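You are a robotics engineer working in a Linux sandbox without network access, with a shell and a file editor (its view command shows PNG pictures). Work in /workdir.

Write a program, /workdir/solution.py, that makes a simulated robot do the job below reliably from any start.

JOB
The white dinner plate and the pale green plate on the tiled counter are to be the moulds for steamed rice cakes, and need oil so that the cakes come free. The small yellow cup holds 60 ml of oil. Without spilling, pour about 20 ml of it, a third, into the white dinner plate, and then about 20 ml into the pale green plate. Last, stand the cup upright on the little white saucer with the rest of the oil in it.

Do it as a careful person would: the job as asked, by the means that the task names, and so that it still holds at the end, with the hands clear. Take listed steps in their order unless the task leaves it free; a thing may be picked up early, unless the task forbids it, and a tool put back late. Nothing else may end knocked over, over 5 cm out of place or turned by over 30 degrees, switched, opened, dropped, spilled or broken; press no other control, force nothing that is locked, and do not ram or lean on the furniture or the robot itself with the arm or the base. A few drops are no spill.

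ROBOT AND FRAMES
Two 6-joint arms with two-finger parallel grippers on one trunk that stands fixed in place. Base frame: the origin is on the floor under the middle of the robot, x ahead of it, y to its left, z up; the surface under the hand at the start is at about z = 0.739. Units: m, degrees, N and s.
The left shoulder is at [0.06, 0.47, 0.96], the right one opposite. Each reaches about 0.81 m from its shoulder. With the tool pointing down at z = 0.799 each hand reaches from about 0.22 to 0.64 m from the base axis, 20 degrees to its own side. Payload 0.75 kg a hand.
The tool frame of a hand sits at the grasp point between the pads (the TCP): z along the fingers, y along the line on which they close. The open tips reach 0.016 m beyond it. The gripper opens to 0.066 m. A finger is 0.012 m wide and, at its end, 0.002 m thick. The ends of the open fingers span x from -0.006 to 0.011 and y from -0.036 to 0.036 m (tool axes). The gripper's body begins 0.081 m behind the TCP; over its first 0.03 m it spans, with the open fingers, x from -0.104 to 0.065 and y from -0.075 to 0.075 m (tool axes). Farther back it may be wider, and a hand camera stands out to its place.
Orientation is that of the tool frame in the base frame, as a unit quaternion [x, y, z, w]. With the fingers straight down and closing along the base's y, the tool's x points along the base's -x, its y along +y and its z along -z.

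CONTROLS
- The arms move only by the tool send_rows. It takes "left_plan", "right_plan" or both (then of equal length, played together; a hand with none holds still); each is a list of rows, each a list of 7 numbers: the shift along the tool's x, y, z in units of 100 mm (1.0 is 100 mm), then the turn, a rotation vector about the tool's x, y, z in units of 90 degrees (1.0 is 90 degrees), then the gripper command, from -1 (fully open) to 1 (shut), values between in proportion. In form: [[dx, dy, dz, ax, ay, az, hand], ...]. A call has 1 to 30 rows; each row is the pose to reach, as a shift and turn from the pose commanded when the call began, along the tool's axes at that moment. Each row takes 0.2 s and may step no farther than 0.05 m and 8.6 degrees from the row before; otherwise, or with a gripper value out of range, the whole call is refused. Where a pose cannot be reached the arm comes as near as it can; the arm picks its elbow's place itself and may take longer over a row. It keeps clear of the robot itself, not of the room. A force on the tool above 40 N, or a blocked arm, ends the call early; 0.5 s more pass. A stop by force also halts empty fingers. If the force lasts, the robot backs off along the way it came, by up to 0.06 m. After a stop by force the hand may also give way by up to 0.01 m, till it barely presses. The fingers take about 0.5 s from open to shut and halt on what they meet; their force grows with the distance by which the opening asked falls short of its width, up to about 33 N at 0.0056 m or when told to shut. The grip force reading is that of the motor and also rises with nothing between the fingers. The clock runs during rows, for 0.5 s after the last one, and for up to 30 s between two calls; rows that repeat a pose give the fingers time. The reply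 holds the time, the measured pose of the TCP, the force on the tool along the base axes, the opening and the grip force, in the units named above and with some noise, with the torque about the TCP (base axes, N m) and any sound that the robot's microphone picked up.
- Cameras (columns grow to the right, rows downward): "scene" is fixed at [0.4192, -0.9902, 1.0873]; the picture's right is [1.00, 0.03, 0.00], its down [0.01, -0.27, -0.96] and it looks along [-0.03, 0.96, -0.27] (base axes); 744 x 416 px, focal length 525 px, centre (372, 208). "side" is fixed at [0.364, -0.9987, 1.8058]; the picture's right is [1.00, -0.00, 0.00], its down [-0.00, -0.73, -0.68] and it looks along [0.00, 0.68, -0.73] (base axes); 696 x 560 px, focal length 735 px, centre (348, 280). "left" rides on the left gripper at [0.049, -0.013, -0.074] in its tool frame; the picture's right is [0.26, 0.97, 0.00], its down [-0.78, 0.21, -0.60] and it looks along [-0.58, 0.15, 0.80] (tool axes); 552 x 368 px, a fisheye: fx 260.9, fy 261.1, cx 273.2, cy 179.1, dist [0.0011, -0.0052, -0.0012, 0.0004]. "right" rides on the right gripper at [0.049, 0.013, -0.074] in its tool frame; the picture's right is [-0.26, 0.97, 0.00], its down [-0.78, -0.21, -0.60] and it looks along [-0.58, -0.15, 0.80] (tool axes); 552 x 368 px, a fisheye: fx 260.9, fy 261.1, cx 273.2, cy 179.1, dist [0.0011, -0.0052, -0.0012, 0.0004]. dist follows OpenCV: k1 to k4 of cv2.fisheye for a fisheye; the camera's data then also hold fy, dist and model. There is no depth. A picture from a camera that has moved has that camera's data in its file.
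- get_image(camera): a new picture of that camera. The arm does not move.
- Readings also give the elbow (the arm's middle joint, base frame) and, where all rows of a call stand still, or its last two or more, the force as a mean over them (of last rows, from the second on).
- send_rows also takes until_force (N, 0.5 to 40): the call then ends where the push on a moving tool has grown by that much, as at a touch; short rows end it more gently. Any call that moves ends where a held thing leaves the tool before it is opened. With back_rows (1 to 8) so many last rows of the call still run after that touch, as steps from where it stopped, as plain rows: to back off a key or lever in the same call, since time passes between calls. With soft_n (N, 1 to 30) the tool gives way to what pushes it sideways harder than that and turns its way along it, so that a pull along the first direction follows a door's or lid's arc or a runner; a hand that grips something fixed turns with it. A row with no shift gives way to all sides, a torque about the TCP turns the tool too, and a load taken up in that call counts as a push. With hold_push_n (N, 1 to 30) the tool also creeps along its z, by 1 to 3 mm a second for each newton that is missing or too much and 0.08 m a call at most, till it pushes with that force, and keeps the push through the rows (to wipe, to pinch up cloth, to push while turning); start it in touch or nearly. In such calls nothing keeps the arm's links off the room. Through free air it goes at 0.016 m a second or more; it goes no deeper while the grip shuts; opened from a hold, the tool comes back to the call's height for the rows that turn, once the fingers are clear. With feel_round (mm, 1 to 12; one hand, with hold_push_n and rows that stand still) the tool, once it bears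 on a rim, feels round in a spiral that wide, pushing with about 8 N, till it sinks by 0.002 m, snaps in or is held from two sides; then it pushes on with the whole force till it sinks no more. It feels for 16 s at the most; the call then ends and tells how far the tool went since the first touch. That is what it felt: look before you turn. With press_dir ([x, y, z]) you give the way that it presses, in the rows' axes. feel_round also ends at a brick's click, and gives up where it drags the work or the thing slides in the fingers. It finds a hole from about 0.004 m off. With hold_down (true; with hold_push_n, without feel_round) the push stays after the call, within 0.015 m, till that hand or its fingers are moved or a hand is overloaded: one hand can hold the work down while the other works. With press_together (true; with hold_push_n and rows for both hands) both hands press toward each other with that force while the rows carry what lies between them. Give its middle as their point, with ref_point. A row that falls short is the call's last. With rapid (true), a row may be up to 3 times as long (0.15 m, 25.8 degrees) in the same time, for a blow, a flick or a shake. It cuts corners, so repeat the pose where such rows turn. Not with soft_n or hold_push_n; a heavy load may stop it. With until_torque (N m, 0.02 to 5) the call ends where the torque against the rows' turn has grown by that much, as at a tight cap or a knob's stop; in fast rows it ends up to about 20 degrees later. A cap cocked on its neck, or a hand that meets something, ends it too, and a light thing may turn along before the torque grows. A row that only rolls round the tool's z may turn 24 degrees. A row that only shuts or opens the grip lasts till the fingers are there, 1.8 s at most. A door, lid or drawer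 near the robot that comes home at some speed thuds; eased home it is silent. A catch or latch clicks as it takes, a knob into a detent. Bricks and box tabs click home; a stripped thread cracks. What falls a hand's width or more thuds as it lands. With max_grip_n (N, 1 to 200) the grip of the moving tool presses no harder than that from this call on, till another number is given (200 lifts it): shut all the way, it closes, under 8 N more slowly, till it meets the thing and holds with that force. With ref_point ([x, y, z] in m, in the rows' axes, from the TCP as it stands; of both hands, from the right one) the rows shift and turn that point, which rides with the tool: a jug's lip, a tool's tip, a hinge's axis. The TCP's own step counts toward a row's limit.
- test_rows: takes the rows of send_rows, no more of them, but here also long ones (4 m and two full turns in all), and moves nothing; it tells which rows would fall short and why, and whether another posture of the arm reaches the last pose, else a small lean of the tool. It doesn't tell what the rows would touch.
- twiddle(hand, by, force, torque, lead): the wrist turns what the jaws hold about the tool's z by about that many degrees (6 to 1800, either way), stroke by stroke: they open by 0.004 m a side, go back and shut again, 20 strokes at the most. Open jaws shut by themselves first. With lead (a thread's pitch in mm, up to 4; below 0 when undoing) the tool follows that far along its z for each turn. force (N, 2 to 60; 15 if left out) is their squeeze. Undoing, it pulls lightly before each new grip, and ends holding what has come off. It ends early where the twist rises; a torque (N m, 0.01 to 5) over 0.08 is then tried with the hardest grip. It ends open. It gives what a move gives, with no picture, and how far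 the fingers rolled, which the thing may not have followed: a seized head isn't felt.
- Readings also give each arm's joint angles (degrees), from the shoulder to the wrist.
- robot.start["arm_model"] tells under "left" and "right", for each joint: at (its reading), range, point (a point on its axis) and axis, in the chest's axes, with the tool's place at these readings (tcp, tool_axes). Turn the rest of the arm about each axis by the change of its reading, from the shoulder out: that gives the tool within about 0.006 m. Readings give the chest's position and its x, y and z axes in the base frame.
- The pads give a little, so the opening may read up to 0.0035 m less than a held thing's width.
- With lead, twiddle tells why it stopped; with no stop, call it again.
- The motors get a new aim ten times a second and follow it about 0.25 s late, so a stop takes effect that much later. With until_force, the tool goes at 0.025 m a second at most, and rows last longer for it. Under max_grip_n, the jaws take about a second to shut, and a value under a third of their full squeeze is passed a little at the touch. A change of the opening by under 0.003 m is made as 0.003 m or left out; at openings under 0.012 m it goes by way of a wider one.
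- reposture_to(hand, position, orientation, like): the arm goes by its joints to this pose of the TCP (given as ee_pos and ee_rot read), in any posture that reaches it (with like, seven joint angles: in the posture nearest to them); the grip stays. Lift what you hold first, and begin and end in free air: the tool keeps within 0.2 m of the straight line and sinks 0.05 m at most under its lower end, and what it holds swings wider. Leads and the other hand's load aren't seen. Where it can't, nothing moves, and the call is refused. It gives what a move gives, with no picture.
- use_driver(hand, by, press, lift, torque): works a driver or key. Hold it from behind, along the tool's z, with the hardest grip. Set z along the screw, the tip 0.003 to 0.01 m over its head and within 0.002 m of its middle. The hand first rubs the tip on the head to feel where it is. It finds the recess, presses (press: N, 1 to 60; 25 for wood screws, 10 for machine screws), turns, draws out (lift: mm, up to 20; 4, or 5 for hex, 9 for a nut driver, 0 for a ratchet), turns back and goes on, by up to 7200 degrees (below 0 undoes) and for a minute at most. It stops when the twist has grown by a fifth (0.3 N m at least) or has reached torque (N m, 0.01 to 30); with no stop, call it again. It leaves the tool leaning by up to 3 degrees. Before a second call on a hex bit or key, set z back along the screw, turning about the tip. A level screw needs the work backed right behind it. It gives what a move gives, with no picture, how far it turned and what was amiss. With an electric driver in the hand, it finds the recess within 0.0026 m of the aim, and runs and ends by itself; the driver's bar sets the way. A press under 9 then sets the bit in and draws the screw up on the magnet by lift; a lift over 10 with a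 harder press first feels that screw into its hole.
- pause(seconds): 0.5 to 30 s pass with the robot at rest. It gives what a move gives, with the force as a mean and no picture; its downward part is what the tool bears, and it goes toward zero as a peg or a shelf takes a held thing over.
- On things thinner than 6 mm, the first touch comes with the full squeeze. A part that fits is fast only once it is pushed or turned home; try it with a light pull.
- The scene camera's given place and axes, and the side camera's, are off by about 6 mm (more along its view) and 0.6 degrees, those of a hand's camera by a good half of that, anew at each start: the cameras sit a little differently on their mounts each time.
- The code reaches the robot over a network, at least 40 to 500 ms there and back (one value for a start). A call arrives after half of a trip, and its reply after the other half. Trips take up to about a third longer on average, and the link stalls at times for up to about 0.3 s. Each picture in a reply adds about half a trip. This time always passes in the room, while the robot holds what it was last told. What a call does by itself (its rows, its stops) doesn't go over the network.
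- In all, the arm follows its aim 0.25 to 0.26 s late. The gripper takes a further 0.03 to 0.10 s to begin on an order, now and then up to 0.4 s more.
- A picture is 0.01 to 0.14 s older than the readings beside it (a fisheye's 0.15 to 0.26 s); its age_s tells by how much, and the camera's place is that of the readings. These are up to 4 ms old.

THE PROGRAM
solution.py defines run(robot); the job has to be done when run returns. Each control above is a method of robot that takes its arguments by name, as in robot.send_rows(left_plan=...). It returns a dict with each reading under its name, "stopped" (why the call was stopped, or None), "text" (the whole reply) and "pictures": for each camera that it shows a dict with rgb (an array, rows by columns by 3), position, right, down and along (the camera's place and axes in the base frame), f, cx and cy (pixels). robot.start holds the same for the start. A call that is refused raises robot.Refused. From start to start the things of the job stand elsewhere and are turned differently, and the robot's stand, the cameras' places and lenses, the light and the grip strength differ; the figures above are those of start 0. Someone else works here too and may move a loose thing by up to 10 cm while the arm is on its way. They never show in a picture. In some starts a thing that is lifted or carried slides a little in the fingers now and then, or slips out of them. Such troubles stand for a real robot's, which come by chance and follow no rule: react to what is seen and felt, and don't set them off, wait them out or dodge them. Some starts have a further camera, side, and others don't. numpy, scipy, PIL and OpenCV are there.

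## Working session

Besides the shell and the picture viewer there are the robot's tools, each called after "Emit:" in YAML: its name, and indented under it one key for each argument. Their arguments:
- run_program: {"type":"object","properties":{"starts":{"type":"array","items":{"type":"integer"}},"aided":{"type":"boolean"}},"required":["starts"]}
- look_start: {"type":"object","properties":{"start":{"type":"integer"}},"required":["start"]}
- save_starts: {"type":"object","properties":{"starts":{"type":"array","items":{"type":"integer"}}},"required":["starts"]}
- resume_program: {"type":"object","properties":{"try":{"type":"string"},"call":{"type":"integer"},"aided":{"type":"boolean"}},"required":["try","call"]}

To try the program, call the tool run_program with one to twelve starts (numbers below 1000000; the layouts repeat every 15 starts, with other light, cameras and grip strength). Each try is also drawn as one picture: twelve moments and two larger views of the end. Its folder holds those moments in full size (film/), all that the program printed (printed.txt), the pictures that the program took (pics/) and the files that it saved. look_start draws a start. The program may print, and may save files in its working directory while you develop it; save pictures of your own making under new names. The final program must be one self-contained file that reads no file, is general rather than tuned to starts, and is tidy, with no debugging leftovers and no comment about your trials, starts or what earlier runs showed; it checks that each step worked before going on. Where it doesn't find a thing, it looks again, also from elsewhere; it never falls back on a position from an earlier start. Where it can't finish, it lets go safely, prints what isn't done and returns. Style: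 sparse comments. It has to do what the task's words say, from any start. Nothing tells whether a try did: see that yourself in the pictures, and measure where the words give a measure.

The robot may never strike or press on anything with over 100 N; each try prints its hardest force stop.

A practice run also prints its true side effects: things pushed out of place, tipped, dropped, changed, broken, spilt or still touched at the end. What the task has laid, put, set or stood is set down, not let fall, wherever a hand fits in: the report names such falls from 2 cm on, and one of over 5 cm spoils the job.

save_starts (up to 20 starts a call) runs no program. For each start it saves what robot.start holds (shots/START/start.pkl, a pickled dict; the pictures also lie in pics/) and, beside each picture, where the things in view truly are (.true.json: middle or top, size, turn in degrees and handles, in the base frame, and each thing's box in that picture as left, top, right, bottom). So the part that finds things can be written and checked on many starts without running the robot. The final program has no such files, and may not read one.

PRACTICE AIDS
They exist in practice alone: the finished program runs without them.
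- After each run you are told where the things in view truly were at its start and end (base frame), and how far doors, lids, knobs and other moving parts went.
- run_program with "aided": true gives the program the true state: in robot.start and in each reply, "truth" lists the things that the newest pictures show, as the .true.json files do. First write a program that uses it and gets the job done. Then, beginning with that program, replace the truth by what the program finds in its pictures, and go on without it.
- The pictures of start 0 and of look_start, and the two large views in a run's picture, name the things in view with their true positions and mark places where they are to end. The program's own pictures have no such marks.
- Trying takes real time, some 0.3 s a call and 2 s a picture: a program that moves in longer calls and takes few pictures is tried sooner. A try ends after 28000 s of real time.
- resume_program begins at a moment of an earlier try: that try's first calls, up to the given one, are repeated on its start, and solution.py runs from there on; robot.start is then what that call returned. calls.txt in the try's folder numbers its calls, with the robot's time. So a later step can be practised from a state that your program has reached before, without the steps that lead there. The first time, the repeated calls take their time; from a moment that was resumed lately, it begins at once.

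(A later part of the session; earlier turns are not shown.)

```bash
cd /workdir && wc -l src/*.py && cat src/a_head.py src/b_view.py
```

```text
   72 src/a_head.py
  145 src/b_view.py
   82 src/c_dish.py
  142 src/d_cup.py
   43 src/e_kin.py
  211 src/f_arm.py
  112 src/g_chart.py
   24 src/h_oil.py
  440 src/i_job.py
 1271 total
"""Pour a third of the oil into each of two plates and stand the cup on the saucer."""
import cv2
import numpy as np
from scipy import ndimage
from scipy.signal import fftconvolve
from scipy.spatial.transform import Rotation

DEG = np.pi / 180
UP = np.array([0.0, 0.0, 1.0])
COUNTER = 0.739

# Rim radius and rim height of the dishes.
DISHES = {"dinner plate": (0.096, 0.0205), "green plate": (0.080, 0.0225), "saucer": (0.045, 0.0215)}
PLATES = ("dinner plate", "green plate")

# The cup's frame sits in the middle of its rim, z up. Profiles are (radius, z).
CUP_HEIGHT = 0.055
RIM = np.array([[25.5, -1.5], [23.4, 0.0], [21.4, -1.25]]) / 1000
TAPER = 0.03
FLOOR = 0.050
BEAD = 0.0017
HANDLE = np.array([[30, -11], [36, -11], [42, -11], [48, -12], [53, -15], [57, -20], [58.5, -26],
                   [57, -32], [53, -37], [48, -40], [42, -41], [36, -41], [30, -41]]) / 1000

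GRASP_DEPTH = 0.018
CARRY = 0.042
HOUSING = np.array([-0.104, 0.0, -0.081])
SAUCER_FLOOR = 0.005


def heading(angle):
    angle = np.asarray(angle, float)
    return np.stack([np.cos(angle), np.sin(angle), np.zeros_like(angle)], -1)


def bearing(vector):
    return np.arctan2(vector[1], vector[0])


def wrap(angle):
    return (angle + np.pi) % (2 * np.pi) - np.pi


def unit(vectors):
    return vectors / np.maximum(np.linalg.norm(vectors, axis=-1, keepdims=True), 1e-12)


def turn(rotvec):
    return cv2.Rodrigues(np.asarray(rotvec, float))[0]


def rotvec_of(matrix):
    return Rotation.from_matrix(matrix).as_rotvec()


def swing(start, end):
    """The least rotation that takes one unit vector to another."""
    axis = np.cross(start, end)
    return turn(unit(axis) * np.arctan2(np.linalg.norm(axis), start @ end))


def angle_between(a, b):
    return np.arctan2(np.linalg.norm(np.cross(a, b)), a @ b)


def twist(start, end, axis):
    return np.arctan2(np.sum(np.cross(start, end) * axis, -1), np.sum(start * end, -1))


def flat(vector):
    return np.array([vector[0], vector[1], 0.0])


class View:
    """A white-balanced picture with its camera."""

    def __init__(self, picture, gain=None):
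        self.position = np.array(picture["position"], float)
        u, _, vt = np.linalg.svd(np.column_stack([picture["right"], picture["down"], picture["along"]]))
        self.axes = u @ vt
        self.focal = np.array([picture["f"], picture.get("fy", picture["f"])], float)
        self.middle = np.array([picture["cx"], picture["cy"]], float)
        self.dist = np.array(picture["dist"]) if picture.get("model") == "fisheye" else None
        raw = np.asarray(picture["rgb"], np.float32)[..., :3]
        self.gain = self.white_gain(raw) if gain is None else gain
        self.rgb = cv2.GaussianBlur(raw * self.gain, (0, 0), 0.6)
        red, green, blue = np.moveaxis(self.rgb, -1, 0)
        self.grey = (red + green + blue) / 3
        self.white = float(np.percentile(self.grey, 88))
        self.logs = np.log(self.rgb + 0.1 * self.white)
        strength = (np.minimum(red, green) - blue - 0.5 * np.abs(red - 1.08 * green)) / (self.grey + 0.15 * self.white)
        self.yellow = np.clip((cv2.GaussianBlur(strength, (0, 0), 0.7) - 0.27) / 0.2, 0, 1)
        self.held = None

    def white_gain(self, raw):
        x, y = np.meshgrid(np.arange(0.35, 0.75, 0.01), np.arange(-0.45, 0.45, 0.01))
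        uv = self.project(np.dstack([x, y, np.full_like(x, COUNTER)]))
        colours = self.sample(raw, uv)[self.inside(uv, raw.shape)]
        if len(colours) < 50:
            colours = raw.reshape(-1, 3)
        level = colours.mean(1)
        bright = colours[level >= 0.7 * np.percentile(level, 90)] + 1
        return 1 / np.median(bright / bright.mean(1, keepdims=True), 0).astype(np.float32)

    def bend(self, angle):
        square, k = angle * angle, self.dist
        return 1 + square * (k[0] + square * (k[1] + square * (k[2] + square * k[3])))

    def project(self, points):
        local = (points - self.position) @ self.axes
        if self.dist is None:
            return local[..., :2] / np.maximum(local[..., 2:], 1e-3) * self.focal + self.middle
        radius = np.maximum(np.hypot(local[..., 0], local[..., 1]), 1e-12)
        angle = np.arctan2(radius, local[..., 2])
        return local[..., :2] * (angle * self.bend(angle) / radius)[..., None] * self.focal + self.middle

    def inside(self, uv, shape=None):
        rows, columns = (shape or self.grey.shape)[:2]
        ok = (uv[..., 0] > 2) & (uv[..., 0] < columns - 3) & (uv[..., 1] > 2) & (uv[..., 1] < rows - 3)
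        if self.dist is not None:
            ok &= np.linalg.norm(uv - self.middle, axis=-1) < 0.48 * columns
        return ok

    @staticmethod
    def sample(image, uv):
        grid = np.clip(uv, -1e4, 1e4).astype(np.float32)
        if grid.ndim == 2:
            return cv2.remap(image, grid[None], None, cv2.INTER_LINEAR)[0]
        return cv2.remap(image, grid, None, cv2.INTER_LINEAR)

    def shows(self, uv, mask):
        return (self.sample(mask, uv) > 0.5) & self.inside(uv)

    def plan(self, centre, half, step, height):
        """Points of a level grid, and their pixels."""
        x, y = np.meshgrid(np.arange(-half[0], half[0], step) + centre[0],
                           np.arange(-half[1], half[1], step) + centre[1], indexing="ij")
        points = np.dstack([x, y, np.full_like(x, height)])
        return points, self.project(points)

    def rescaled(self, point, factor):
        """Where a thing is that looks so many times its size when taken to be at this point."""
        return self.position + (point - self.position) / factor


def posed(pose, change):
    """A (middle, axis) pose after a shift and a tilt."""
    frame = swing(UP, pose[1])
    return pose[0] + change[:3], unit(frame @ np.array([change[3], change[4], 1.0]))


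def fit_outline(view, pose, outline, edge_strength, windows, spread, least, change=np.zeros(5)):
    """Slide a round thing's outline onto the picture's edges.

    outline(pose) gives points and their outward directions; spread is how far the pose may be off.
    Returns the change of pose, the covariance of its shift and, for each point, whether it is seen,
    its edge's distance and its strength.
    """
    for window in windows:
        points, outward = outline(posed(pose, change))
        uv = view.project(points)
        ray = unit(points - view.position)
        along = unit(view.project(points + 1e-4 * np.cross(ray, outward)) - uv)
        normal = np.column_stack([along[:, 1], -along[:, 0]])
        normal *= np.sign(np.sum(normal * (view.project(points + 1e-4 * outward) - uv), 1))[:, None]
        offsets = np.arange(-window - 1.5, window + 1.51, 0.25)
        strength, seen = edge_strength(uv[:, None] + normal[:, None] * offsets[None, :, None], along)
        peak = (strength >= np.roll(strength, 1, 1)) & (strength >= np.roll(strength, -1, 1))
        strength = strength * peak * (np.abs(offsets) <= window)
        best = np.argmax(strength * np.exp(-0.5 * (offsets / (window + 0.5)) ** 2), 1)
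        height = strength[np.arange(len(best)), best] * seen
        weight = 2 * np.clip(height / least - 0.5, 0, 1)
        edge = uv + normal * offsets[best][:, None]

        def misfit(trial):
            return np.sum((view.project(outline(posed(pose, trial))[0]) - edge) * normal, 1)

        error = -offsets[best]
        slope = np.column_stack([(misfit(change + nudge) - error) / 1e-5 for nudge in np.eye(5) * 1e-5])
        step = np.zeros(5)
        for _ in range(6):
            trust = weight / (1 + ((error + slope @ step) / max(0.5, 0.3 * window)) ** 2)
            known = slope.T @ (slope * trust[:, None])
            step = -np.linalg.solve(known + np.diag(spread ** -2.0), slope.T @ (trust * error) + change / spread ** 2)
        change = change + step
    # Neighbouring edge points err alike, so they count as only a few.
    cover = np.linalg.inv(known * 3 / len(points) + np.diag((3 * spread) ** -2.0))[:3, :3]
    return change, cover, seen, np.where(weight > 0.8, np.abs(misfit(change)), np.inf), height


def ring(pose, count):
    """Outward unit vectors round a pose's axis."""
    return heading(np.arange(count) * 2 * np.pi / count) @ swing(UP, pose[1]).T


def silhouette(view, pose, profile, count, sign=1):
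    """Points on the outer (or inner) edge of a round thing as this camera sees it, and their outward directions."""
    outward = ring(pose, count)
    middle, axis = pose
    across = unit(np.cross(np.cross(axis, outward), middle + profile[1, 0] * outward - view.position))
    across *= sign * np.sign(np.sum(across * outward, 1))[:, None]
    corners = profile[np.argmax(np.column_stack([np.sum(across * outward, 1), across @ axis]) @ profile.T, 1)]
    return middle + corners[:, :1] * outward + corners[:, 1:] * axis, across


def cup_mask(view, pose):
    """The part of the picture that the cup's body covers."""
    body = np.concatenate([pose[0] + 0.0265 * ring(pose, 36) - depth * pose[1] for depth in (0, CUP_HEIGHT)])
    hull = cv2.convexHull(np.int32(np.clip(view.project(body), -2000, 2000)))
    return cv2.fillConvexPoly(np.zeros(view.grey.shape, np.float32), hull, 1)


def peaks(score, count, gap):
    top = (score == ndimage.maximum_filter(score, size=(len(score), gap, gap), mode="nearest")) & (score > 0)
    spots = np.argwhere(top)
    return [tuple(s) for s in spots[np.argsort(-score[top])[:count]]]
```

```bash
cd /workdir && cat src/c_dish.py src/d_cup.py
```

```text
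def clear_of_hand(view):
    """Where neither a dark hand nor the cup is in the way."""
    if not hasattr(view, "clear"):
        dark = cv2.morphologyEx(np.uint8(view.grey < 0.3 * view.white), cv2.MORPH_OPEN, np.ones((7, 7)))
        blocked = np.float32(dark | (view.yellow > 0.3))
        if view.held is not None:
            blocked = np.maximum(blocked, cup_mask(view, view.held))
        view.clear = 1 - cv2.dilate(blocked, np.ones((7, 7)))
    return view.clear


def dish_layers(view, name):
    """The dish's tint and the brightness; at its rim one of them falls, also where a shadow lies."""
    tint = (-0.5, 0.9, -0.4) if name == "green plate" else (0.6, 0.4, -1.0)
    return view.logs @ np.float32([tint, (0.04, 0.04, 0.04)]).T


def dish_colour(view, name):
    """Which pixels have the colour of this dish."""
    red, green, blue = np.moveaxis(cv2.GaussianBlur(view.logs, (0, 0), 1.5), -1, 0)
    low, high = (0.025, 0.11) if name == "green plate" else (-0.055, 0.015)
    return np.float32((low < green - red) & (green - red < high) & (np.abs(green - blue - 0.05) < 0.042))


def dish_candidates(view, name, centre, half, count):
    """Places that have the dish's colour and an edge round them at its radius."""
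    radius, height = DISHES[name]
    step = 0.002 if radius < 0.06 else 0.003
    points, uv = view.plan(centre, np.asarray(half) + 1.15 * radius, step, COUNTER + height)
    plan = cv2.GaussianBlur(view.sample(cv2.GaussianBlur(dish_layers(view, name), (0, 0), 0.9), uv), (0, 0), 0.8)
    seen = cv2.erode(np.float32(view.shows(uv, clear_of_hand(view))), np.ones((3, 3)))
    fall = -(cv2.Sobel(plan, -1, 0, 1) + 1j * cv2.Sobel(plan, -1, 1, 0)) / 8
    power = np.abs(fall) / (np.abs(fall) + 0.004) * seen[..., None] * (1, 0.6)
    turns = [np.sum(power * np.exp(1j * n * np.angle(fall)), -1) for n in (1, 2, 3)]
    span = np.arange(-int(1.2 * radius / step), int(1.2 * radius / step) + 1) * step
    offset = -(span[:, None] + 1j * span[None, :])

    def mean(image, mask, least=0.25):
        return fftconvolve(image, mask / np.abs(mask).sum(), "same").real / np.maximum(
            fftconvolve(seen, np.abs(mask) / np.abs(mask).sum(), "same"), least)

    match = mean(view.sample(dish_colour(view, name), uv) * seen, np.abs(np.abs(offset) / radius - 0.75) < 0.12, 0.1)
    factors = np.arange(0.88, 1.13, step / radius)
    bands = [np.exp(-0.5 * ((np.abs(offset) - factor * radius) / (0.7 * step)) ** 2) for factor in factors]
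    scores = np.array([sum(share * mean(turns[n], band * np.exp(-1j * (n + 1) * np.angle(offset)), 0.5)
                           for n, share in enumerate((1, 2, 1))) for band in bands])
    near = np.all(np.abs(points[..., :2] - centre[:2]) <= half, -1) & (match > 0.4)
    return [view.rescaled(points[i, j], factors[k])
            for k, i, j in peaks(scores * match * near, count, int(0.3 * radius / step) | 1)]


def fit_dish(view, name, middle):
    """Fit a dish's outline; gives the middle of its rim, how much of it is seen and fits, and how its colour matches."""
    radius, height = DISHES[name]
    layers, clear = dish_layers(view, name), clear_of_hand(view)
    profile = np.array([[radius, 0], [0.99 * radius, -0.002], [0.55 * radius, -height]])

    def edge_strength(uv, along):
        across = sum(view.sample(layers, uv + along[:, None] * s) for s in (-3, -1.5, 0, 1.5, 3)) / 5
        tint, light = (-4 * ndimage.gaussian_filter1d(across[..., n], blur, 1, order=1, mode="nearest")
                       for n, blur in enumerate((4, 2.5)))
        return np.maximum(tint, 0) + np.maximum(light, -0.2 * light), np.mean(view.shows(uv, clear), 1) > 0.8

    wide = np.clip(0.005 * view.focal[0] / np.linalg.norm(middle - view.position), 3, 8)
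    spread = np.array([0.01, 0.01, 0.01, 1.0 * DEG, 1.0 * DEG])
    change, cover, seen, error, _ = fit_outline(view, (middle, UP), lambda pose: silhouette(view, pose, profile, 120),
                                                edge_strength, (wide, wide, 0.6 * wide, 2.5, 2.5), spread, 0.004)
    pose = posed((middle, UP), change)
    uv = view.project(np.concatenate([pose[0] + share * radius * ring(pose, 60) for share in (0.7, 0.8, 0.9)]))
    shown = view.shows(uv, clear)
    return {"middle": pose[0], "cover": cover, "seen": seen.mean(),
            "fits": np.sum(seen & (error < 1.2)) / max(seen.sum(), 1),
            "colour": view.sample(dish_colour(view, name), uv) @ shown / max(shown.sum(), 10),
            "slant": angle_between(view.position - pose[0], UP)}


def is_dish(dish, expected):
    """Whether a fit is a dish; less of it need be seen where one is expected."""
    least_seen, least_fits = (0.22, 0.72) if expected else (0.55, 0.85)
    return dish["seen"] > least_seen and dish["fits"] > least_fits and dish["colour"] > 0.6 and dish["slant"] < 64 * DEG

def yellow_places(view):
    """Rough places of the cup's rim, from the yellow patches over the counter that are about its size."""
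    labels, count = ndimage.label(cv2.morphologyEx(np.uint8(view.yellow > 0.6), cv2.MORPH_CLOSE, np.ones((3, 3))))
    points, uv = view.plan((0.5, 0.0), (0.26, 0.55), 0.003, COUNTER + 0.6 * CUP_HEIGHT)
    shown = view.sample(np.float32(labels), np.round(uv)) * view.inside(uv)
    found = []
    for label in np.unique(shown)[1:]:
        place = points[shown == label].mean(0)
        size = np.sum(labels == label) * (np.linalg.norm(place - view.position) / view.focal[0] / 0.055) ** 2
        if 0.2 < size < 2.5:
            found.append((size, place + 0.4 * CUP_HEIGHT * UP))
    return [place for _, place in sorted(found, key=lambda item: -item[0])]


def rim_outline(view, pose, count):
    """The outer and the inner edge of the rim."""
    return tuple(map(np.concatenate, zip(*(silhouette(view, pose, RIM, count, sign) for sign in (1, -1)))))


def cup_layers(view):
    """Brightness and yellowness, both free of the exposure."""
    return view.logs @ np.float32([[1 / 3, 1 / 3, 1 / 3], [0.75, 0.75, -1.5]]).T


def strong_edges(view, pose, count):
    """Which points of the rim's outline stand against something that is not yellow."""
    facing = ring(pose, count) @ unit(view.position - pose[0])
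    return np.concatenate([facing < 0.1, facing > 0.1])


def fit_cup(view, pose):
    """Fit the cup's rim from a near guess; gives its middle, its axis and how well they fit."""
    count = 72
    strong = strong_edges(view, pose, count)
    inner = np.arange(2 * count) >= count
    layers = cup_layers(view)
    pixels = 0.001 * view.focal[0] / np.linalg.norm(pose[0] - view.position)
    spread = np.array([0.01, 0.01, 0.01, 2 * DEG, 2 * DEG])

    def fit(change, used, windows):
        def edge_strength(uv, along):
            profile = sum(view.sample(layers, uv + along[:, None] * s) for s in (-1, 0, 1)) / 3
            light, yellow = np.moveaxis(-ndimage.gaussian_filter1d(profile, 2, 1, order=1, mode="nearest") * 4, -1, 0)
            light = np.where(inner[:, None], np.maximum(light, 0), light)
            yellow = np.maximum(yellow, 0) * np.where(strong, 1, 0.3)[:, None]
            return np.hypot(light, yellow) ** 0.7, np.all(view.inside(uv), 1) & used

        return fit_outline(view, pose, lambda p: rim_outline(view, p, count), edge_strength, windows, spread, 0.06, change)

    rough = fit(np.zeros(5), strong, (2 + 2 * pixels, 2 + pixels, 2))[0]
    ray = np.append(pose[0] + rough[:3] - view.position, (0, 0))
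    best = None
    for farther in (-0.06, -0.03, 0, 0.03) if pixels > 1.3 else (0,):
        start = (rough + farther * ray) * (1, 1, 1, farther == 0, farther == 0)
        change, _, seen, error, height = fit(start, True, (1.5 + 0.5 * pixels, 2, 1.5, 1.25))
        score = np.sum(np.sqrt(height) * np.exp(-(error / (0.5 + 0.1 * pixels)) ** 2))
        if best is None or score > best["score"]:
            middle, axis = posed(pose, change)
            seen &= strong
            best = {"middle": middle, "axis": axis, "score": score, "seen": seen.sum() / strong.sum(),
                    "fits": np.sum(seen & (error < 0.6 + 0.15 * pixels)) / max(seen.sum(), 1)}
    return best


def is_cup(cup):
    return cup is not None and cup["seen"] > 0.6 and cup["fits"] > 0.6


def track_cup(view, pose, reach):
    """Find the cup within reach of a guess."""
    distance = np.linalg.norm(pose[0] - view.position)
    step = max(reach / 8, 0.0012)
    blur = max(0.55 * step * view.focal[0] / distance, 1.0)
    layers = cv2.GaussianBlur(cup_layers(view), (0, 0), blur)
    strong = strong_edges(view, pose, 48)
    points, outward = (part[strong] for part in rim_outline(view, pose, 48))
    span = np.arange(-reach, reach + 1e-6, step)
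    shifts = np.stack(np.meshgrid(span[::2], span, span, indexing="ij"), -1)
    shifts = shifts[..., ::-1] @ swing(UP, unit(pose[0] - view.position)).T
    moved = points + shifts.reshape(-1, 1, 3)
    gap = outward * blur * distance / view.focal[0]
    inner, outer = view.project(moved - gap), view.project(moved + gap)
    fall = view.sample(layers, inner)[..., 1] - view.sample(layers, outer)[..., 1]
    votes = np.tanh(fall / 0.4) * view.inside(outer)
    half = np.arange(96)[strong] < 48
    score = np.sqrt(np.maximum(votes[:, half].sum(1), 0) * (np.maximum(votes[:, ~half].sum(1), 0) + 1))
    found = [fit_cup(view, (pose[0] + shifts[spot], pose[1])) for spot in peaks(score.reshape(shifts.shape[:3]), 2, 5)]
    return max(found, key=lambda cup: cup["score"], default=None)


def oil_level(view, cup):
    """Fit a plane to the oil's edge on the far wall; gives its depth under the rim on the axis and its normal."""
    middle, axis = cup["middle"], cup["axis"]
    eye = view.position - middle
    far = -unit(eye - (eye @ axis) * axis)
    side = np.cross(axis, far)
    angles = np.arange(-100, 100.1, 2) * DEG
    outward = np.cos(angles)[:, None] * far + np.sin(angles)[:, None] * side
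    step = 0.0002
    depths = np.arange(0.0015, 0.046, step)
    radii = RIM[2, 0] - TAPER * depths
    wall = middle + outward[:, None] * radii[:, None] - depths[:, None] * axis
    ray = view.position - wall
    passing = wall + ray * ((depths - 0.0008) / (ray @ axis))[..., None] - middle
    visible = np.linalg.norm(np.cross(passing, axis), axis=-1) < RIM[2, 0] - np.minimum(0.001, 0.1 * depths)
    visible &= -np.sum(unit(ray) * outward[:, None], -1) > 0.2
    yellow = view.sample(cup_layers(view)[..., 1], view.project(wall))
    fall = np.maximum(-ndimage.gaussian_filter(yellow, (1, 2.5), order=(0, 1), mode="nearest"), 0) * visible
    above = np.cumsum(yellow, 1) / np.arange(1, len(depths) + 1)
    fall *= np.clip(2 * above / np.maximum(above[:, 2:3], 0.1) - 0.8, 0, 1)

    basis = np.column_stack([np.ones_like(angles), np.cos(angles), np.sin(angles)])
    slants = np.stack(np.meshgrid(*[np.arange(-0.006, 0.0061, 0.0005)] * 2), -1).reshape(-1, 2)
    rows = np.arange(len(depths))[:, None, None] + np.int32(np.round(slants @ basis[:, 1:].T / step))
    votes = np.sum(np.pad(np.sqrt(fall), ((0, 0), (50, 50)))[np.arange(len(angles)), rows + 50], -1)
    row, slant = np.unravel_index(votes.argmax(), votes.shape)
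    plane = np.array([depths[row], *slants[slant]])
    lean = np.array([0.0, far[2], side[2]]) * RIM[2, 0]
    prior = np.diag([0.0, 1.0, 1.0]) * 0.15
    for window in (0.001, 0.0007, 0.0005):
        near = fall ** 2 * np.exp(-0.5 * ((depths - (basis @ plane)[:, None]) / window) ** 2)
        edge = near @ depths / np.maximum(near.sum(1), 1e-12)
        weight = np.clip(np.sqrt(near.max(1)) / 0.05, 0, 1) ** 2
        weight /= 1 + ((edge - basis @ plane) / 0.0005) ** 2
        if weight.sum() < 12:
            return None
        plane = np.linalg.solve(basis.T @ (basis * weight[:, None]) + prior, basis.T @ (weight * edge) + prior @ lean)
    radius = RIM[2, 0] - TAPER * plane[0]
    return {"depth": plane[0], "up": unit(axis + (plane[1] * far + plane[2] * side) / radius), "support": weight.sum(),
            "line": middle + outward * radius - (basis @ plane)[:, None] * axis}


def handle_votes(view, cup):
    """For each 3 degrees of bearing, how well a handle on that side agrees with the picture."""
    pose = cup["middle"], cup["axis"]
    outward = ring(pose, 120)
    free = (1 - cup_mask(view, pose)) * ((view.grey > 0.3 * view.white) | (view.yellow > 0.3))
    uv = view.project(pose[0] + outward[:, None] * HANDLE[:, :1] + HANDLE[:, 1:] * pose[1])
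    votes = np.sum((view.sample(view.yellow, uv) - 0.4) * view.sample(free, uv) * view.inside(uv), 1)
    return ndimage.gaussian_filter1d(votes, 1.5, mode="wrap"), outward
```

```bash
cd /workdir && cat src/e_kin.py src/f_arm.py src/g_chart.py src/h_oil.py
```

```text
class Linkage:
    """An arm's geometry. Joints: waist, shoulder, elbow, forearm roll, wrist bend, wrist roll."""

    def __init__(self, model, chest):
        point = np.array(model["point"], float)
        self.shoulder = point[1] + chest
        self.upper = np.linalg.norm(point[3] - point[1])
        self.fore = np.linalg.norm(point[5] - point[3])
        self.hand = np.linalg.norm(model["tcp"] - point[5])

    def joints(self, position, axes):
        """Joint angles for one tool pose or many; a pose too far away gives a straight elbow."""
        z = axes[..., 2]
        wrist = position - self.hand * z - self.shoulder
        reach = np.linalg.norm(wrist, axis=-1)
        waist = np.arctan2(wrist[..., 1], wrist[..., 0])
        elbow = np.arccos(np.clip((reach ** 2 - self.upper ** 2 - self.fore ** 2) / (2 * self.upper * self.fore), -1, 1))
        shoulder = (np.arcsin(wrist[..., 2] / reach)
                    + np.arctan2(self.fore * np.sin(elbow), self.upper + self.fore * np.cos(elbow)))
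        slope = (shoulder - elbow)[..., None]
        forearm = heading(waist) * np.cos(slope) + UP * np.sin(slope)
        level = heading(waist + np.pi / 2)
        hinge = unit(np.cross(forearm, z))
        return np.stack([waist, shoulder, elbow, twist(level, hinge, forearm),
                         np.arccos(np.clip(np.sum(forearm * z, -1), -1, 1)), twist(hinge, axes[..., 1], z)], -1)

    def chain(self, q):
        """The tool's position and axes, and each joint's place and axis."""
        out, level = heading(q[0]), heading(q[0] + np.pi / 2)
        elbow = self.shoulder + self.upper * (out * np.cos(q[1]) + UP * np.sin(q[1]))
        forearm = out * np.cos(q[1] - q[2]) + UP * np.sin(q[1] - q[2])
        wrist = elbow + self.fore * forearm
        hinge = turn(forearm * q[3]) @ level
        z = turn(hinge * q[4]) @ forearm
        y = turn(z * q[5]) @ hinge
        return (wrist + self.hand * z, np.column_stack([np.cross(y, z), y, z]),
                np.array([self.shoulder, self.shoulder, elbow, wrist, wrist, wrist]),
                np.array([UP, -level, level, forearm, hinge, z]))

    def pose(self, q):
        return self.chain(q)[:2]



LIMITS = np.array([[-170, 170], [12, 160], [22, 155], [-165, 165], [14, 120], [-165, 165]]) * DEG
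EASE = np.array([10, 10, 25, 30, 16, 30]) * DEG
ROW_TIME = 0.2
# How far each joint trails its command when it moves backward and forward.
LAG = np.array([[-0.15, -0.5, -0.4, -0.3, -0.4, -0.2], [0.15, 1.25, 0.4, 0.3, 0.2, 0.2]]) * DEG
FINGERTIP = np.array([0.0087, 0.0336, 0.016])


class Unfinished(Exception):
    """The job cannot be carried on."""


class Upset(Exception):
    """A step went wrong and has to be begun again."""


def hold_at(lean):
    """The cup's pose in the tool frame for a grasp that leans toward the camera's side."""
    axis = np.array([-np.sin(lean), 0.0, -np.cos(lean)])
    return GRASP_DEPTH * axis, axis


def stance(hold, place, facing, tilt=0.0):
    """Tool poses with the held cup's rim at place, the tool's x along facing, and the cup tipped away from it."""
    middle, axis = hold
    side = unit(np.cross(axis, [1.0, 0.0, 0.0]))
    tilt = np.asarray(tilt)[..., None]
    top, level = np.broadcast_arrays(UP * np.cos(tilt) - heading(facing) * np.sin(tilt), heading(facing + np.pi / 2))
    axes = np.stack([np.cross(level, top), level, top], -1) @ np.array([np.cross(side, axis), side, axis])
    return place - axes @ middle, axes


def backed_off(pose, height):
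    """A pose drawn back along the fingers till it is so much higher."""
    position, axes = pose
    return position + axes[:, 2] * height / min(axes[2, 2], -0.7), axes


def ramp(seconds, ease):
    """Shares of a way for each row, with a gentle start and end."""
    total = seconds + ease if seconds > ease else 2 * np.sqrt(seconds * ease)
    count = max(int(np.ceil(total / ROW_TIME)), 2)
    time = (np.arange(count) + 0.5) * ROW_TIME
    speed = np.minimum(np.minimum(time, time[::-1]), ease)
    return np.cumsum(speed) / speed.sum()


class Arm:
    """One arm with its camera. Its poses are corrected by errors: six joint offsets, the camera's shift and turn."""

    def __init__(self, robot, side, errors):
        self.robot, self.side, self.errors = robot, side, errors
        self.linkage = Linkage(robot.start["arm_model"][side], np.array(robot.start["chest position"]))
        self.read(robot.start)
        self.command = self.q.copy()
        self.grip = -1.0
        self.hold = self.offset = None
        self.parked = False
        self.learnt_lag = np.zeros((2, 6))
        view = View(robot.start["pictures"][side])
        position, axes = self.linkage.pose(self.q)
        self.gain = view.gain
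        self.mount = axes.T @ (view.position - position), axes.T @ view.axes

    def read(self, reply):
        axes = Rotation.from_quat(reply[self.side + "_ee_rot"]).as_matrix()
        self.q = self.linkage.joints(np.array(reply[self.side + "_ee_pos"]), axes)
        self.width = reply[self.side + "_grip_width"]

    def pose(self):
        return self.linkage.pose(self.q + self.errors[:6])

    def facing(self):
        return bearing(self.pose()[1][:, 1]) + np.pi / 2

    def joints(self, position, axes):
        return self.linkage.joints(position, axes) - self.errors[:6]

    def look(self, picture=None):
        view = View(picture or self.robot.get_image(camera=self.side)["pictures"][self.side], self.gain)
        axes = view.axes @ self.mount[1].T
        view.arm, view.q = self, self.linkage.joints(view.position - axes @ self.mount[0], axes)
        self.aim(view)
        return view

    def aim(self, view):
        """Set a view's camera by the errors as now known."""
        view.tool = position, axes = self.linkage.pose(view.q + self.errors[:6])
        view.position = position + axes @ (self.mount[0] + self.errors[6:9])
        view.axes = axes @ turn(self.errors[9:12]) @ self.mount[1]
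        if self.hold is not None:
            view.held = position + axes @ self.hold[0], axes @ self.hold[1]

    def strain(self, position, axes):
        """A cost that grows near the joints' limits and is infinite beyond them."""
        q = self.joints(position, axes)
        room = np.minimum(q - LIMITS[:, 0], LIMITS[:, 1] - q) / EASE
        return np.where(room.min(-1) > 0, np.sum(np.clip(1 - room, 0, 1) ** 2, -1), np.inf)

    def effort(self, hold, place, facing):
        """The strain of standing the cup at a place and lifting it there."""
        return np.maximum(*(self.strain(*stance(hold, place + rise * UP, facing)) for rise in (0, CARRY)))

    def inward(self, place):
        return bearing(place - self.linkage.shoulder) + np.pi

    def within_reach(self, position, axes):
        wrist = position - self.linkage.hand * axes[:, 2] - self.linkage.shoulder
        most = np.sqrt((self.linkage.upper + self.linkage.fore - 0.004) ** 2 - wrist[2] ** 2)
        return position - unit(flat(wrist)) * max(np.linalg.norm(wrist[:2]) - most, 0), axes

    def send(self, path, **options):
        """Play joint commands as rows."""
        position, axes = self.linkage.pose(self.command)
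        rows = []
        for q in path:
            goal = self.linkage.pose(q)
            rows.append([*(axes.T @ (goal[0] - position) * 10), *(rotvec_of(axes.T @ goal[1]) * 2 / np.pi), self.grip])
        reply = self.robot.send_rows(**{self.side + "_plan": np.array(rows).tolist()}, **options)
        self.read(reply)
        self.command = path[-1]
        trouble = reply["stopped"] or next((key for key in reply if "out of reach" in key), None)
        if trouble:
            self.command = self.q.copy()
        self.check_hold()
        if trouble:
            raise Upset(f"the {self.side} arm was stopped ({trouble})")

    def check_hold(self):
        if self.hold is not None and self.width < 0.043:
            self.hold = None
            raise Upset("the cup slipped out of the fingers")

    def wait(self, seconds):
        self.read(self.robot.pause(seconds=seconds))
        self.check_hold()

    def lag(self, q):
        """The shoulder trails more when it lifts a long reach or the cup."""
        reach = self.linkage.upper * np.cos(q[1]) + self.linkage.fore * np.cos(q[1] - q[2])
        lag = LAG + self.learnt_lag
        lag[1, 1] += (3.3 * (reach - 0.5) + 1.5 * reach * (self.hold is not None)) * DEG
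        return lag

    def relax(self):
        """Stop pressing on what the hand has met."""
        self.send(np.linspace(self.command, self.q + LAG.mean(0), 3)[1:])

    def follow(self, poses, learn=True):
        """Go through poses, leading each joint by its lag."""
        path = np.array([self.joints(*self.within_reach(*pose)) for pose in poses])
        lead, last, commands = self.command - self.q, self.q, [self.command]
        run = np.zeros(6)
        for q in path:
            step = np.where(np.abs(q - last) > 0.3 * DEG / len(path), q - last, 0)
            run = np.where(run * step < 0, step, run + step)
            wanted = np.select([run < 0, run > 0], self.lag(q), lead)
            lead, last = lead + np.clip(wanted - lead, -1.0 * DEG, 1.0 * DEG), q
            commands += self.steps(commands[-1], q + lead)
        for first in range(1, len(commands), 30):
            self.send(commands[first:first + 30])
        if learn:
            change = np.clip(self.command - self.q - self.lag(self.q), -0.6 * DEG, 0.6 * DEG)
            self.learnt_lag += 0.5 * change * np.array([run < -0.4 * DEG, run > 0.4 * DEG])

    def steps(self, start, end):
        """Joint commands from start to end, none of them too far for one row."""
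        (here, axes), (there, goal) = self.linkage.pose(start), self.linkage.pose(end)
        size = max(np.linalg.norm(there - here) / 0.048, np.linalg.norm(rotvec_of(axes.T @ goal)) / (8.4 * DEG),
                   np.abs(end - start).max() / (14 * DEG))
        return list(np.linspace(start, end, int(size) + 2)[1:])

    def route(self, start, end, pivot):
        """A way between two poses on which the pivot goes straight and the wrist does not wind up."""
        points = [position + axes @ pivot for position, axes in (start, end)]
        facings = [self.inward(position) + wrap(bearing(axes[:, 1]) + np.pi / 2 - self.inward(position))
                   for position, axes in (start, end)]
        first, last = (turn(-facing * UP) @ pose[1] for facing, pose in zip(facings, (start, end)))
        tip = rotvec_of(first.T @ last)

        def pose(share):
            axes = turn(np.interp(share, (0, 1), facings) * UP) @ first @ turn(share * tip)
            return points[0] + share * (points[1] - points[0]) - axes @ pivot, axes

        return pose, np.hypot(facings[1] - facings[0], np.linalg.norm(tip))

    def move(self, goal, speed=None, spin=38 * DEG, learn=True):
        self.parked = False
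        loaded = self.hold is not None
        speed = speed or (0.11 if loaded else 0.2)
        ease = 0.8 if loaded else 0.5
        start = self.pose()
        pose, angle = self.route(start, goal, self.hold[0] if loaded else np.zeros(3))
        seconds = max(np.linalg.norm(goal[0] - start[0]) / speed, angle / spin)
        legs = int(seconds / (28 * ROW_TIME - ease)) + 1
        for leg in range(legs):
            self.follow([pose((leg + share) / legs) for share in ramp(seconds / legs, ease)], learn)

    def settle(self, goal, tolerance, speed=None):
        """Move, and make up for what the joints' friction has left."""
        self.move(goal, speed)
        for _ in range(3):
            if np.linalg.norm(self.pose()[0] - self.within_reach(*goal)[0]) < tolerance:
                break
            self.move(goal, 0.05)

    def set_grip(self, grip, **options):
        self.grip = grip
        self.send([self.command] * 3, **options)


ARM_SPREAD = np.array([1.2 * DEG, 1.2 * DEG, 1.5 * DEG, 2.5 * DEG, 2.5 * DEG, 2.5 * DEG, 0.0025, 0.002, 0.003,
                       0.35 * DEG, 0.35 * DEG, 0.35 * DEG])
ARM_DRIFT = np.array([0.05, 0.08, 0.08, 0.15, 0.15, 0.15, 0, 0, 0, 0, 0, 0]) * DEG
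THINGS = [*DISHES, "cup"]


class Chart:
    """A Kalman filter over the errors of both arms and the places of the things."""

    def __init__(self):
        self.state = np.zeros(24 + 2 * len(THINGS))
        self.cover = np.diag(np.concatenate([ARM_SPREAD, ARM_SPREAD, np.ones(2 * len(THINGS))]) ** 2)
        self.slots = {"left": np.arange(12), "right": np.arange(12, 24)}
        self.slots.update({name: 24 + 2 * number + np.arange(2) for number, name in enumerate(THINGS)})
        self.heights = {name: COUNTER + height for name, (_, height) in DISHES.items()}
        self.heights["cup"] = COUNTER + CUP_HEIGHT
        self.known = set()

    def errors(self, side):
        return self.state[self.slots[side][0]:][:12]

    def place(self, name):
        return np.append(self.state[self.slots[name]], self.heights[name])

    def put(self, name, place):
        slot = self.slots[name]
        self.state[slot] = place[:2]
        self.cover[slot] = self.cover[:, slot] = 0
        self.cover[slot, slot] = 0.1 ** 2
        self.known.add(name)

    def drift(self, side):
        self.cover[self.slots[side], self.slots[side]] += ARM_DRIFT ** 2

    def slope(self, view, point):
        """How a point seen in this view moves with the state."""
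        _, axes, places, hinges = view.arm.linkage.chain(view.q + view.arm.errors[:6])
        slope = np.zeros((3, len(self.state)))
        slope[:, self.slots[view.arm.side]] = np.vstack(
            [np.cross(hinges, point - places), axes.T, np.cross(axes.T, point - view.position)]).T
        return slope

    def update(self, view, slope, error, noise, gate=3.5):
        spread = np.linalg.inv(slope @ self.cover @ slope.T + noise)
        if error @ spread @ error > gate ** 2:
            return False
        gain = self.cover @ slope.T @ spread
        self.state -= gain @ error
        self.cover -= gain @ slope @ self.cover
        view.arm.aim(view)
        return True

    def enter_point(self, view, name, point, cover):
        """Take in a thing seen at point, with that covariance. Gives the point as then corrected."""
        ray = point - view.position
        local = ray @ view.axes
        noise = cover + np.eye(3) * (0.002 ** 2 + 0.006 ** 2 * (ray @ ray)) + 0.01 ** 2 * np.outer(ray, ray)
        slope = self.slope(view, point)
        slope[[0, 1], self.slots[name]] = -1
        if abs(point[2] - self.heights[name]) > 0.005 + 3 * np.sqrt((slope @ self.cover @ slope.T + noise)[2, 2]):
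            return None
        if name not in self.known or not self.update(view, slope, point - self.place(name), noise):
            self.put(name, point)
            self.update(view, slope, point - self.place(name), noise)
        return view.position + view.axes @ local

    def enter_up(self, view, up, doubt):
        slope = self.slope(view, view.position + up) - self.slope(view, view.position)
        return self.update(view, slope[:2], up[:2], np.eye(2) * doubt ** 2)

    def enter_fingertips(self, view):
        """Correct the camera's mount by the open fingertips; tells whether both were seen."""
        tips = [view.tool[0] + view.tool[1] @ (FINGERTIP * (1, sign, 1)) for sign in (-1, 1)]
        seen = [find_fingertip(view, tip, view.tool[1] @ (1, -sign, 1)) for tip, sign in zip(tips, (-1, 1))]
        if any(point is None for point in seen):
            return False
        across = [swing(UP, unit(tip - view.position)).T[:2] for tip in tips]
        slope = np.vstack([rows @ self.slope(view, tip) for rows, tip in zip(across, tips)])
        slope[:, self.slots[view.arm.side][:6]] = 0
        error = np.concatenate([rows @ (point - tip) for rows, point, tip in zip(across, seen, tips)])
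        return self.update(view, slope, error, np.eye(4) * 0.0005 ** 2)


def find_fingertip(view, tip, way):
    """The dark corner near tip that points that way."""
    ray = unit(tip - view.position)
    way = unit(way - (way @ ray) * ray)
    span = np.arange(-0.009, 0.009, 0.0002)
    points = tip + span[:, None, None] * way + span[None, :, None] * np.cross(ray, way)
    labels = ndimage.label(view.sample(view.grey, view.project(points)) < 0.42 * view.white)[0]
    rows, columns = np.nonzero(labels == np.argmax(np.bincount(labels[0], minlength=2)[1:]) + 1)
    if len(rows) < 100 or rows.max() > len(span) - 6:
        return None
    end, wedge = rows >= rows.max() - 2, rows == rows.max() - 8
    if np.ptp(columns[end]) > 11 or not 10 < wedge.sum() < 26:
        return None
    return points[rows[end], columns[end]].mean(0)


def counter_front(views):
    """The x at which the bare counter most often ends toward the robot."""
    votes = np.linspace(0, 1, 43)
    for view in views:
        points, uv = view.plan((0.34, 0), (0.12, 0.25), 0.004, COUNTER)
        red, green, blue = np.moveaxis(view.sample(view.logs, uv), -1, 0)
        bare = (view.sample(view.grey, uv) > 0.5 * view.white) & (np.hypot(green - red, green - blue) < 0.07)
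        inland = ndimage.minimum_filter1d(bare, 9, 0, origin=-4)
        ends = inland & (np.cumsum(inland, 0) == 1) & np.roll(view.inside(uv), 2, 0)
        votes = votes + ends[2:45].sum(1)
    return points[2 + ndimage.gaussian_filter1d(np.float32(votes), 2.5).argmax(), 0, 0]


def oil_under(depth, tilt=0.0):
    """Millilitres in the cup under a surface that crosses its axis this far below the rim."""
    depths = (np.arange(200) + 0.5) * FLOOR / 200
    radii = RIM[2, 0] - TAPER * depths
    cut = np.clip((depth - depths) / max(np.tan(tilt), 0.02) / radii, -1, 1)
    return 1e6 * FLOOR * np.mean(radii ** 2 * (np.arccos(cut) - cut * np.sqrt(1 - cut ** 2)))


def tilt_leaving(millilitres):
    """The tilt at which the cup keeps so much."""
    tilts = np.arange(5, 80) * DEG
    kept = np.array([oil_under(RIM[1, 0] * np.tan(tilt) - BEAD / np.cos(tilt), tilt) for tilt in tilts])
    return np.interp(-millilitres, -kept, tilts)


def pouring(hold, plate, facing, tilt):
    """Tool poses with the cup's lip and foot over the plate's middle, as low as the cup and the hand allow."""
    height = CUP_HEIGHT * np.cos(tilt) + np.interp(tilt, (0, 30 * DEG), (0.02, 0.008))
    lip = plate - 0.012 * heading(facing) + height * UP
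    position, axes = stance(hold, lip + RIM[0, 0] * (heading(facing) * np.cos(tilt) + UP * np.sin(tilt)), facing, tilt)
    lowest = (position + axes @ HOUSING)[..., 2:]
    return position + np.maximum(plate[2] + 0.012 - lowest, 0) * UP, axes
```

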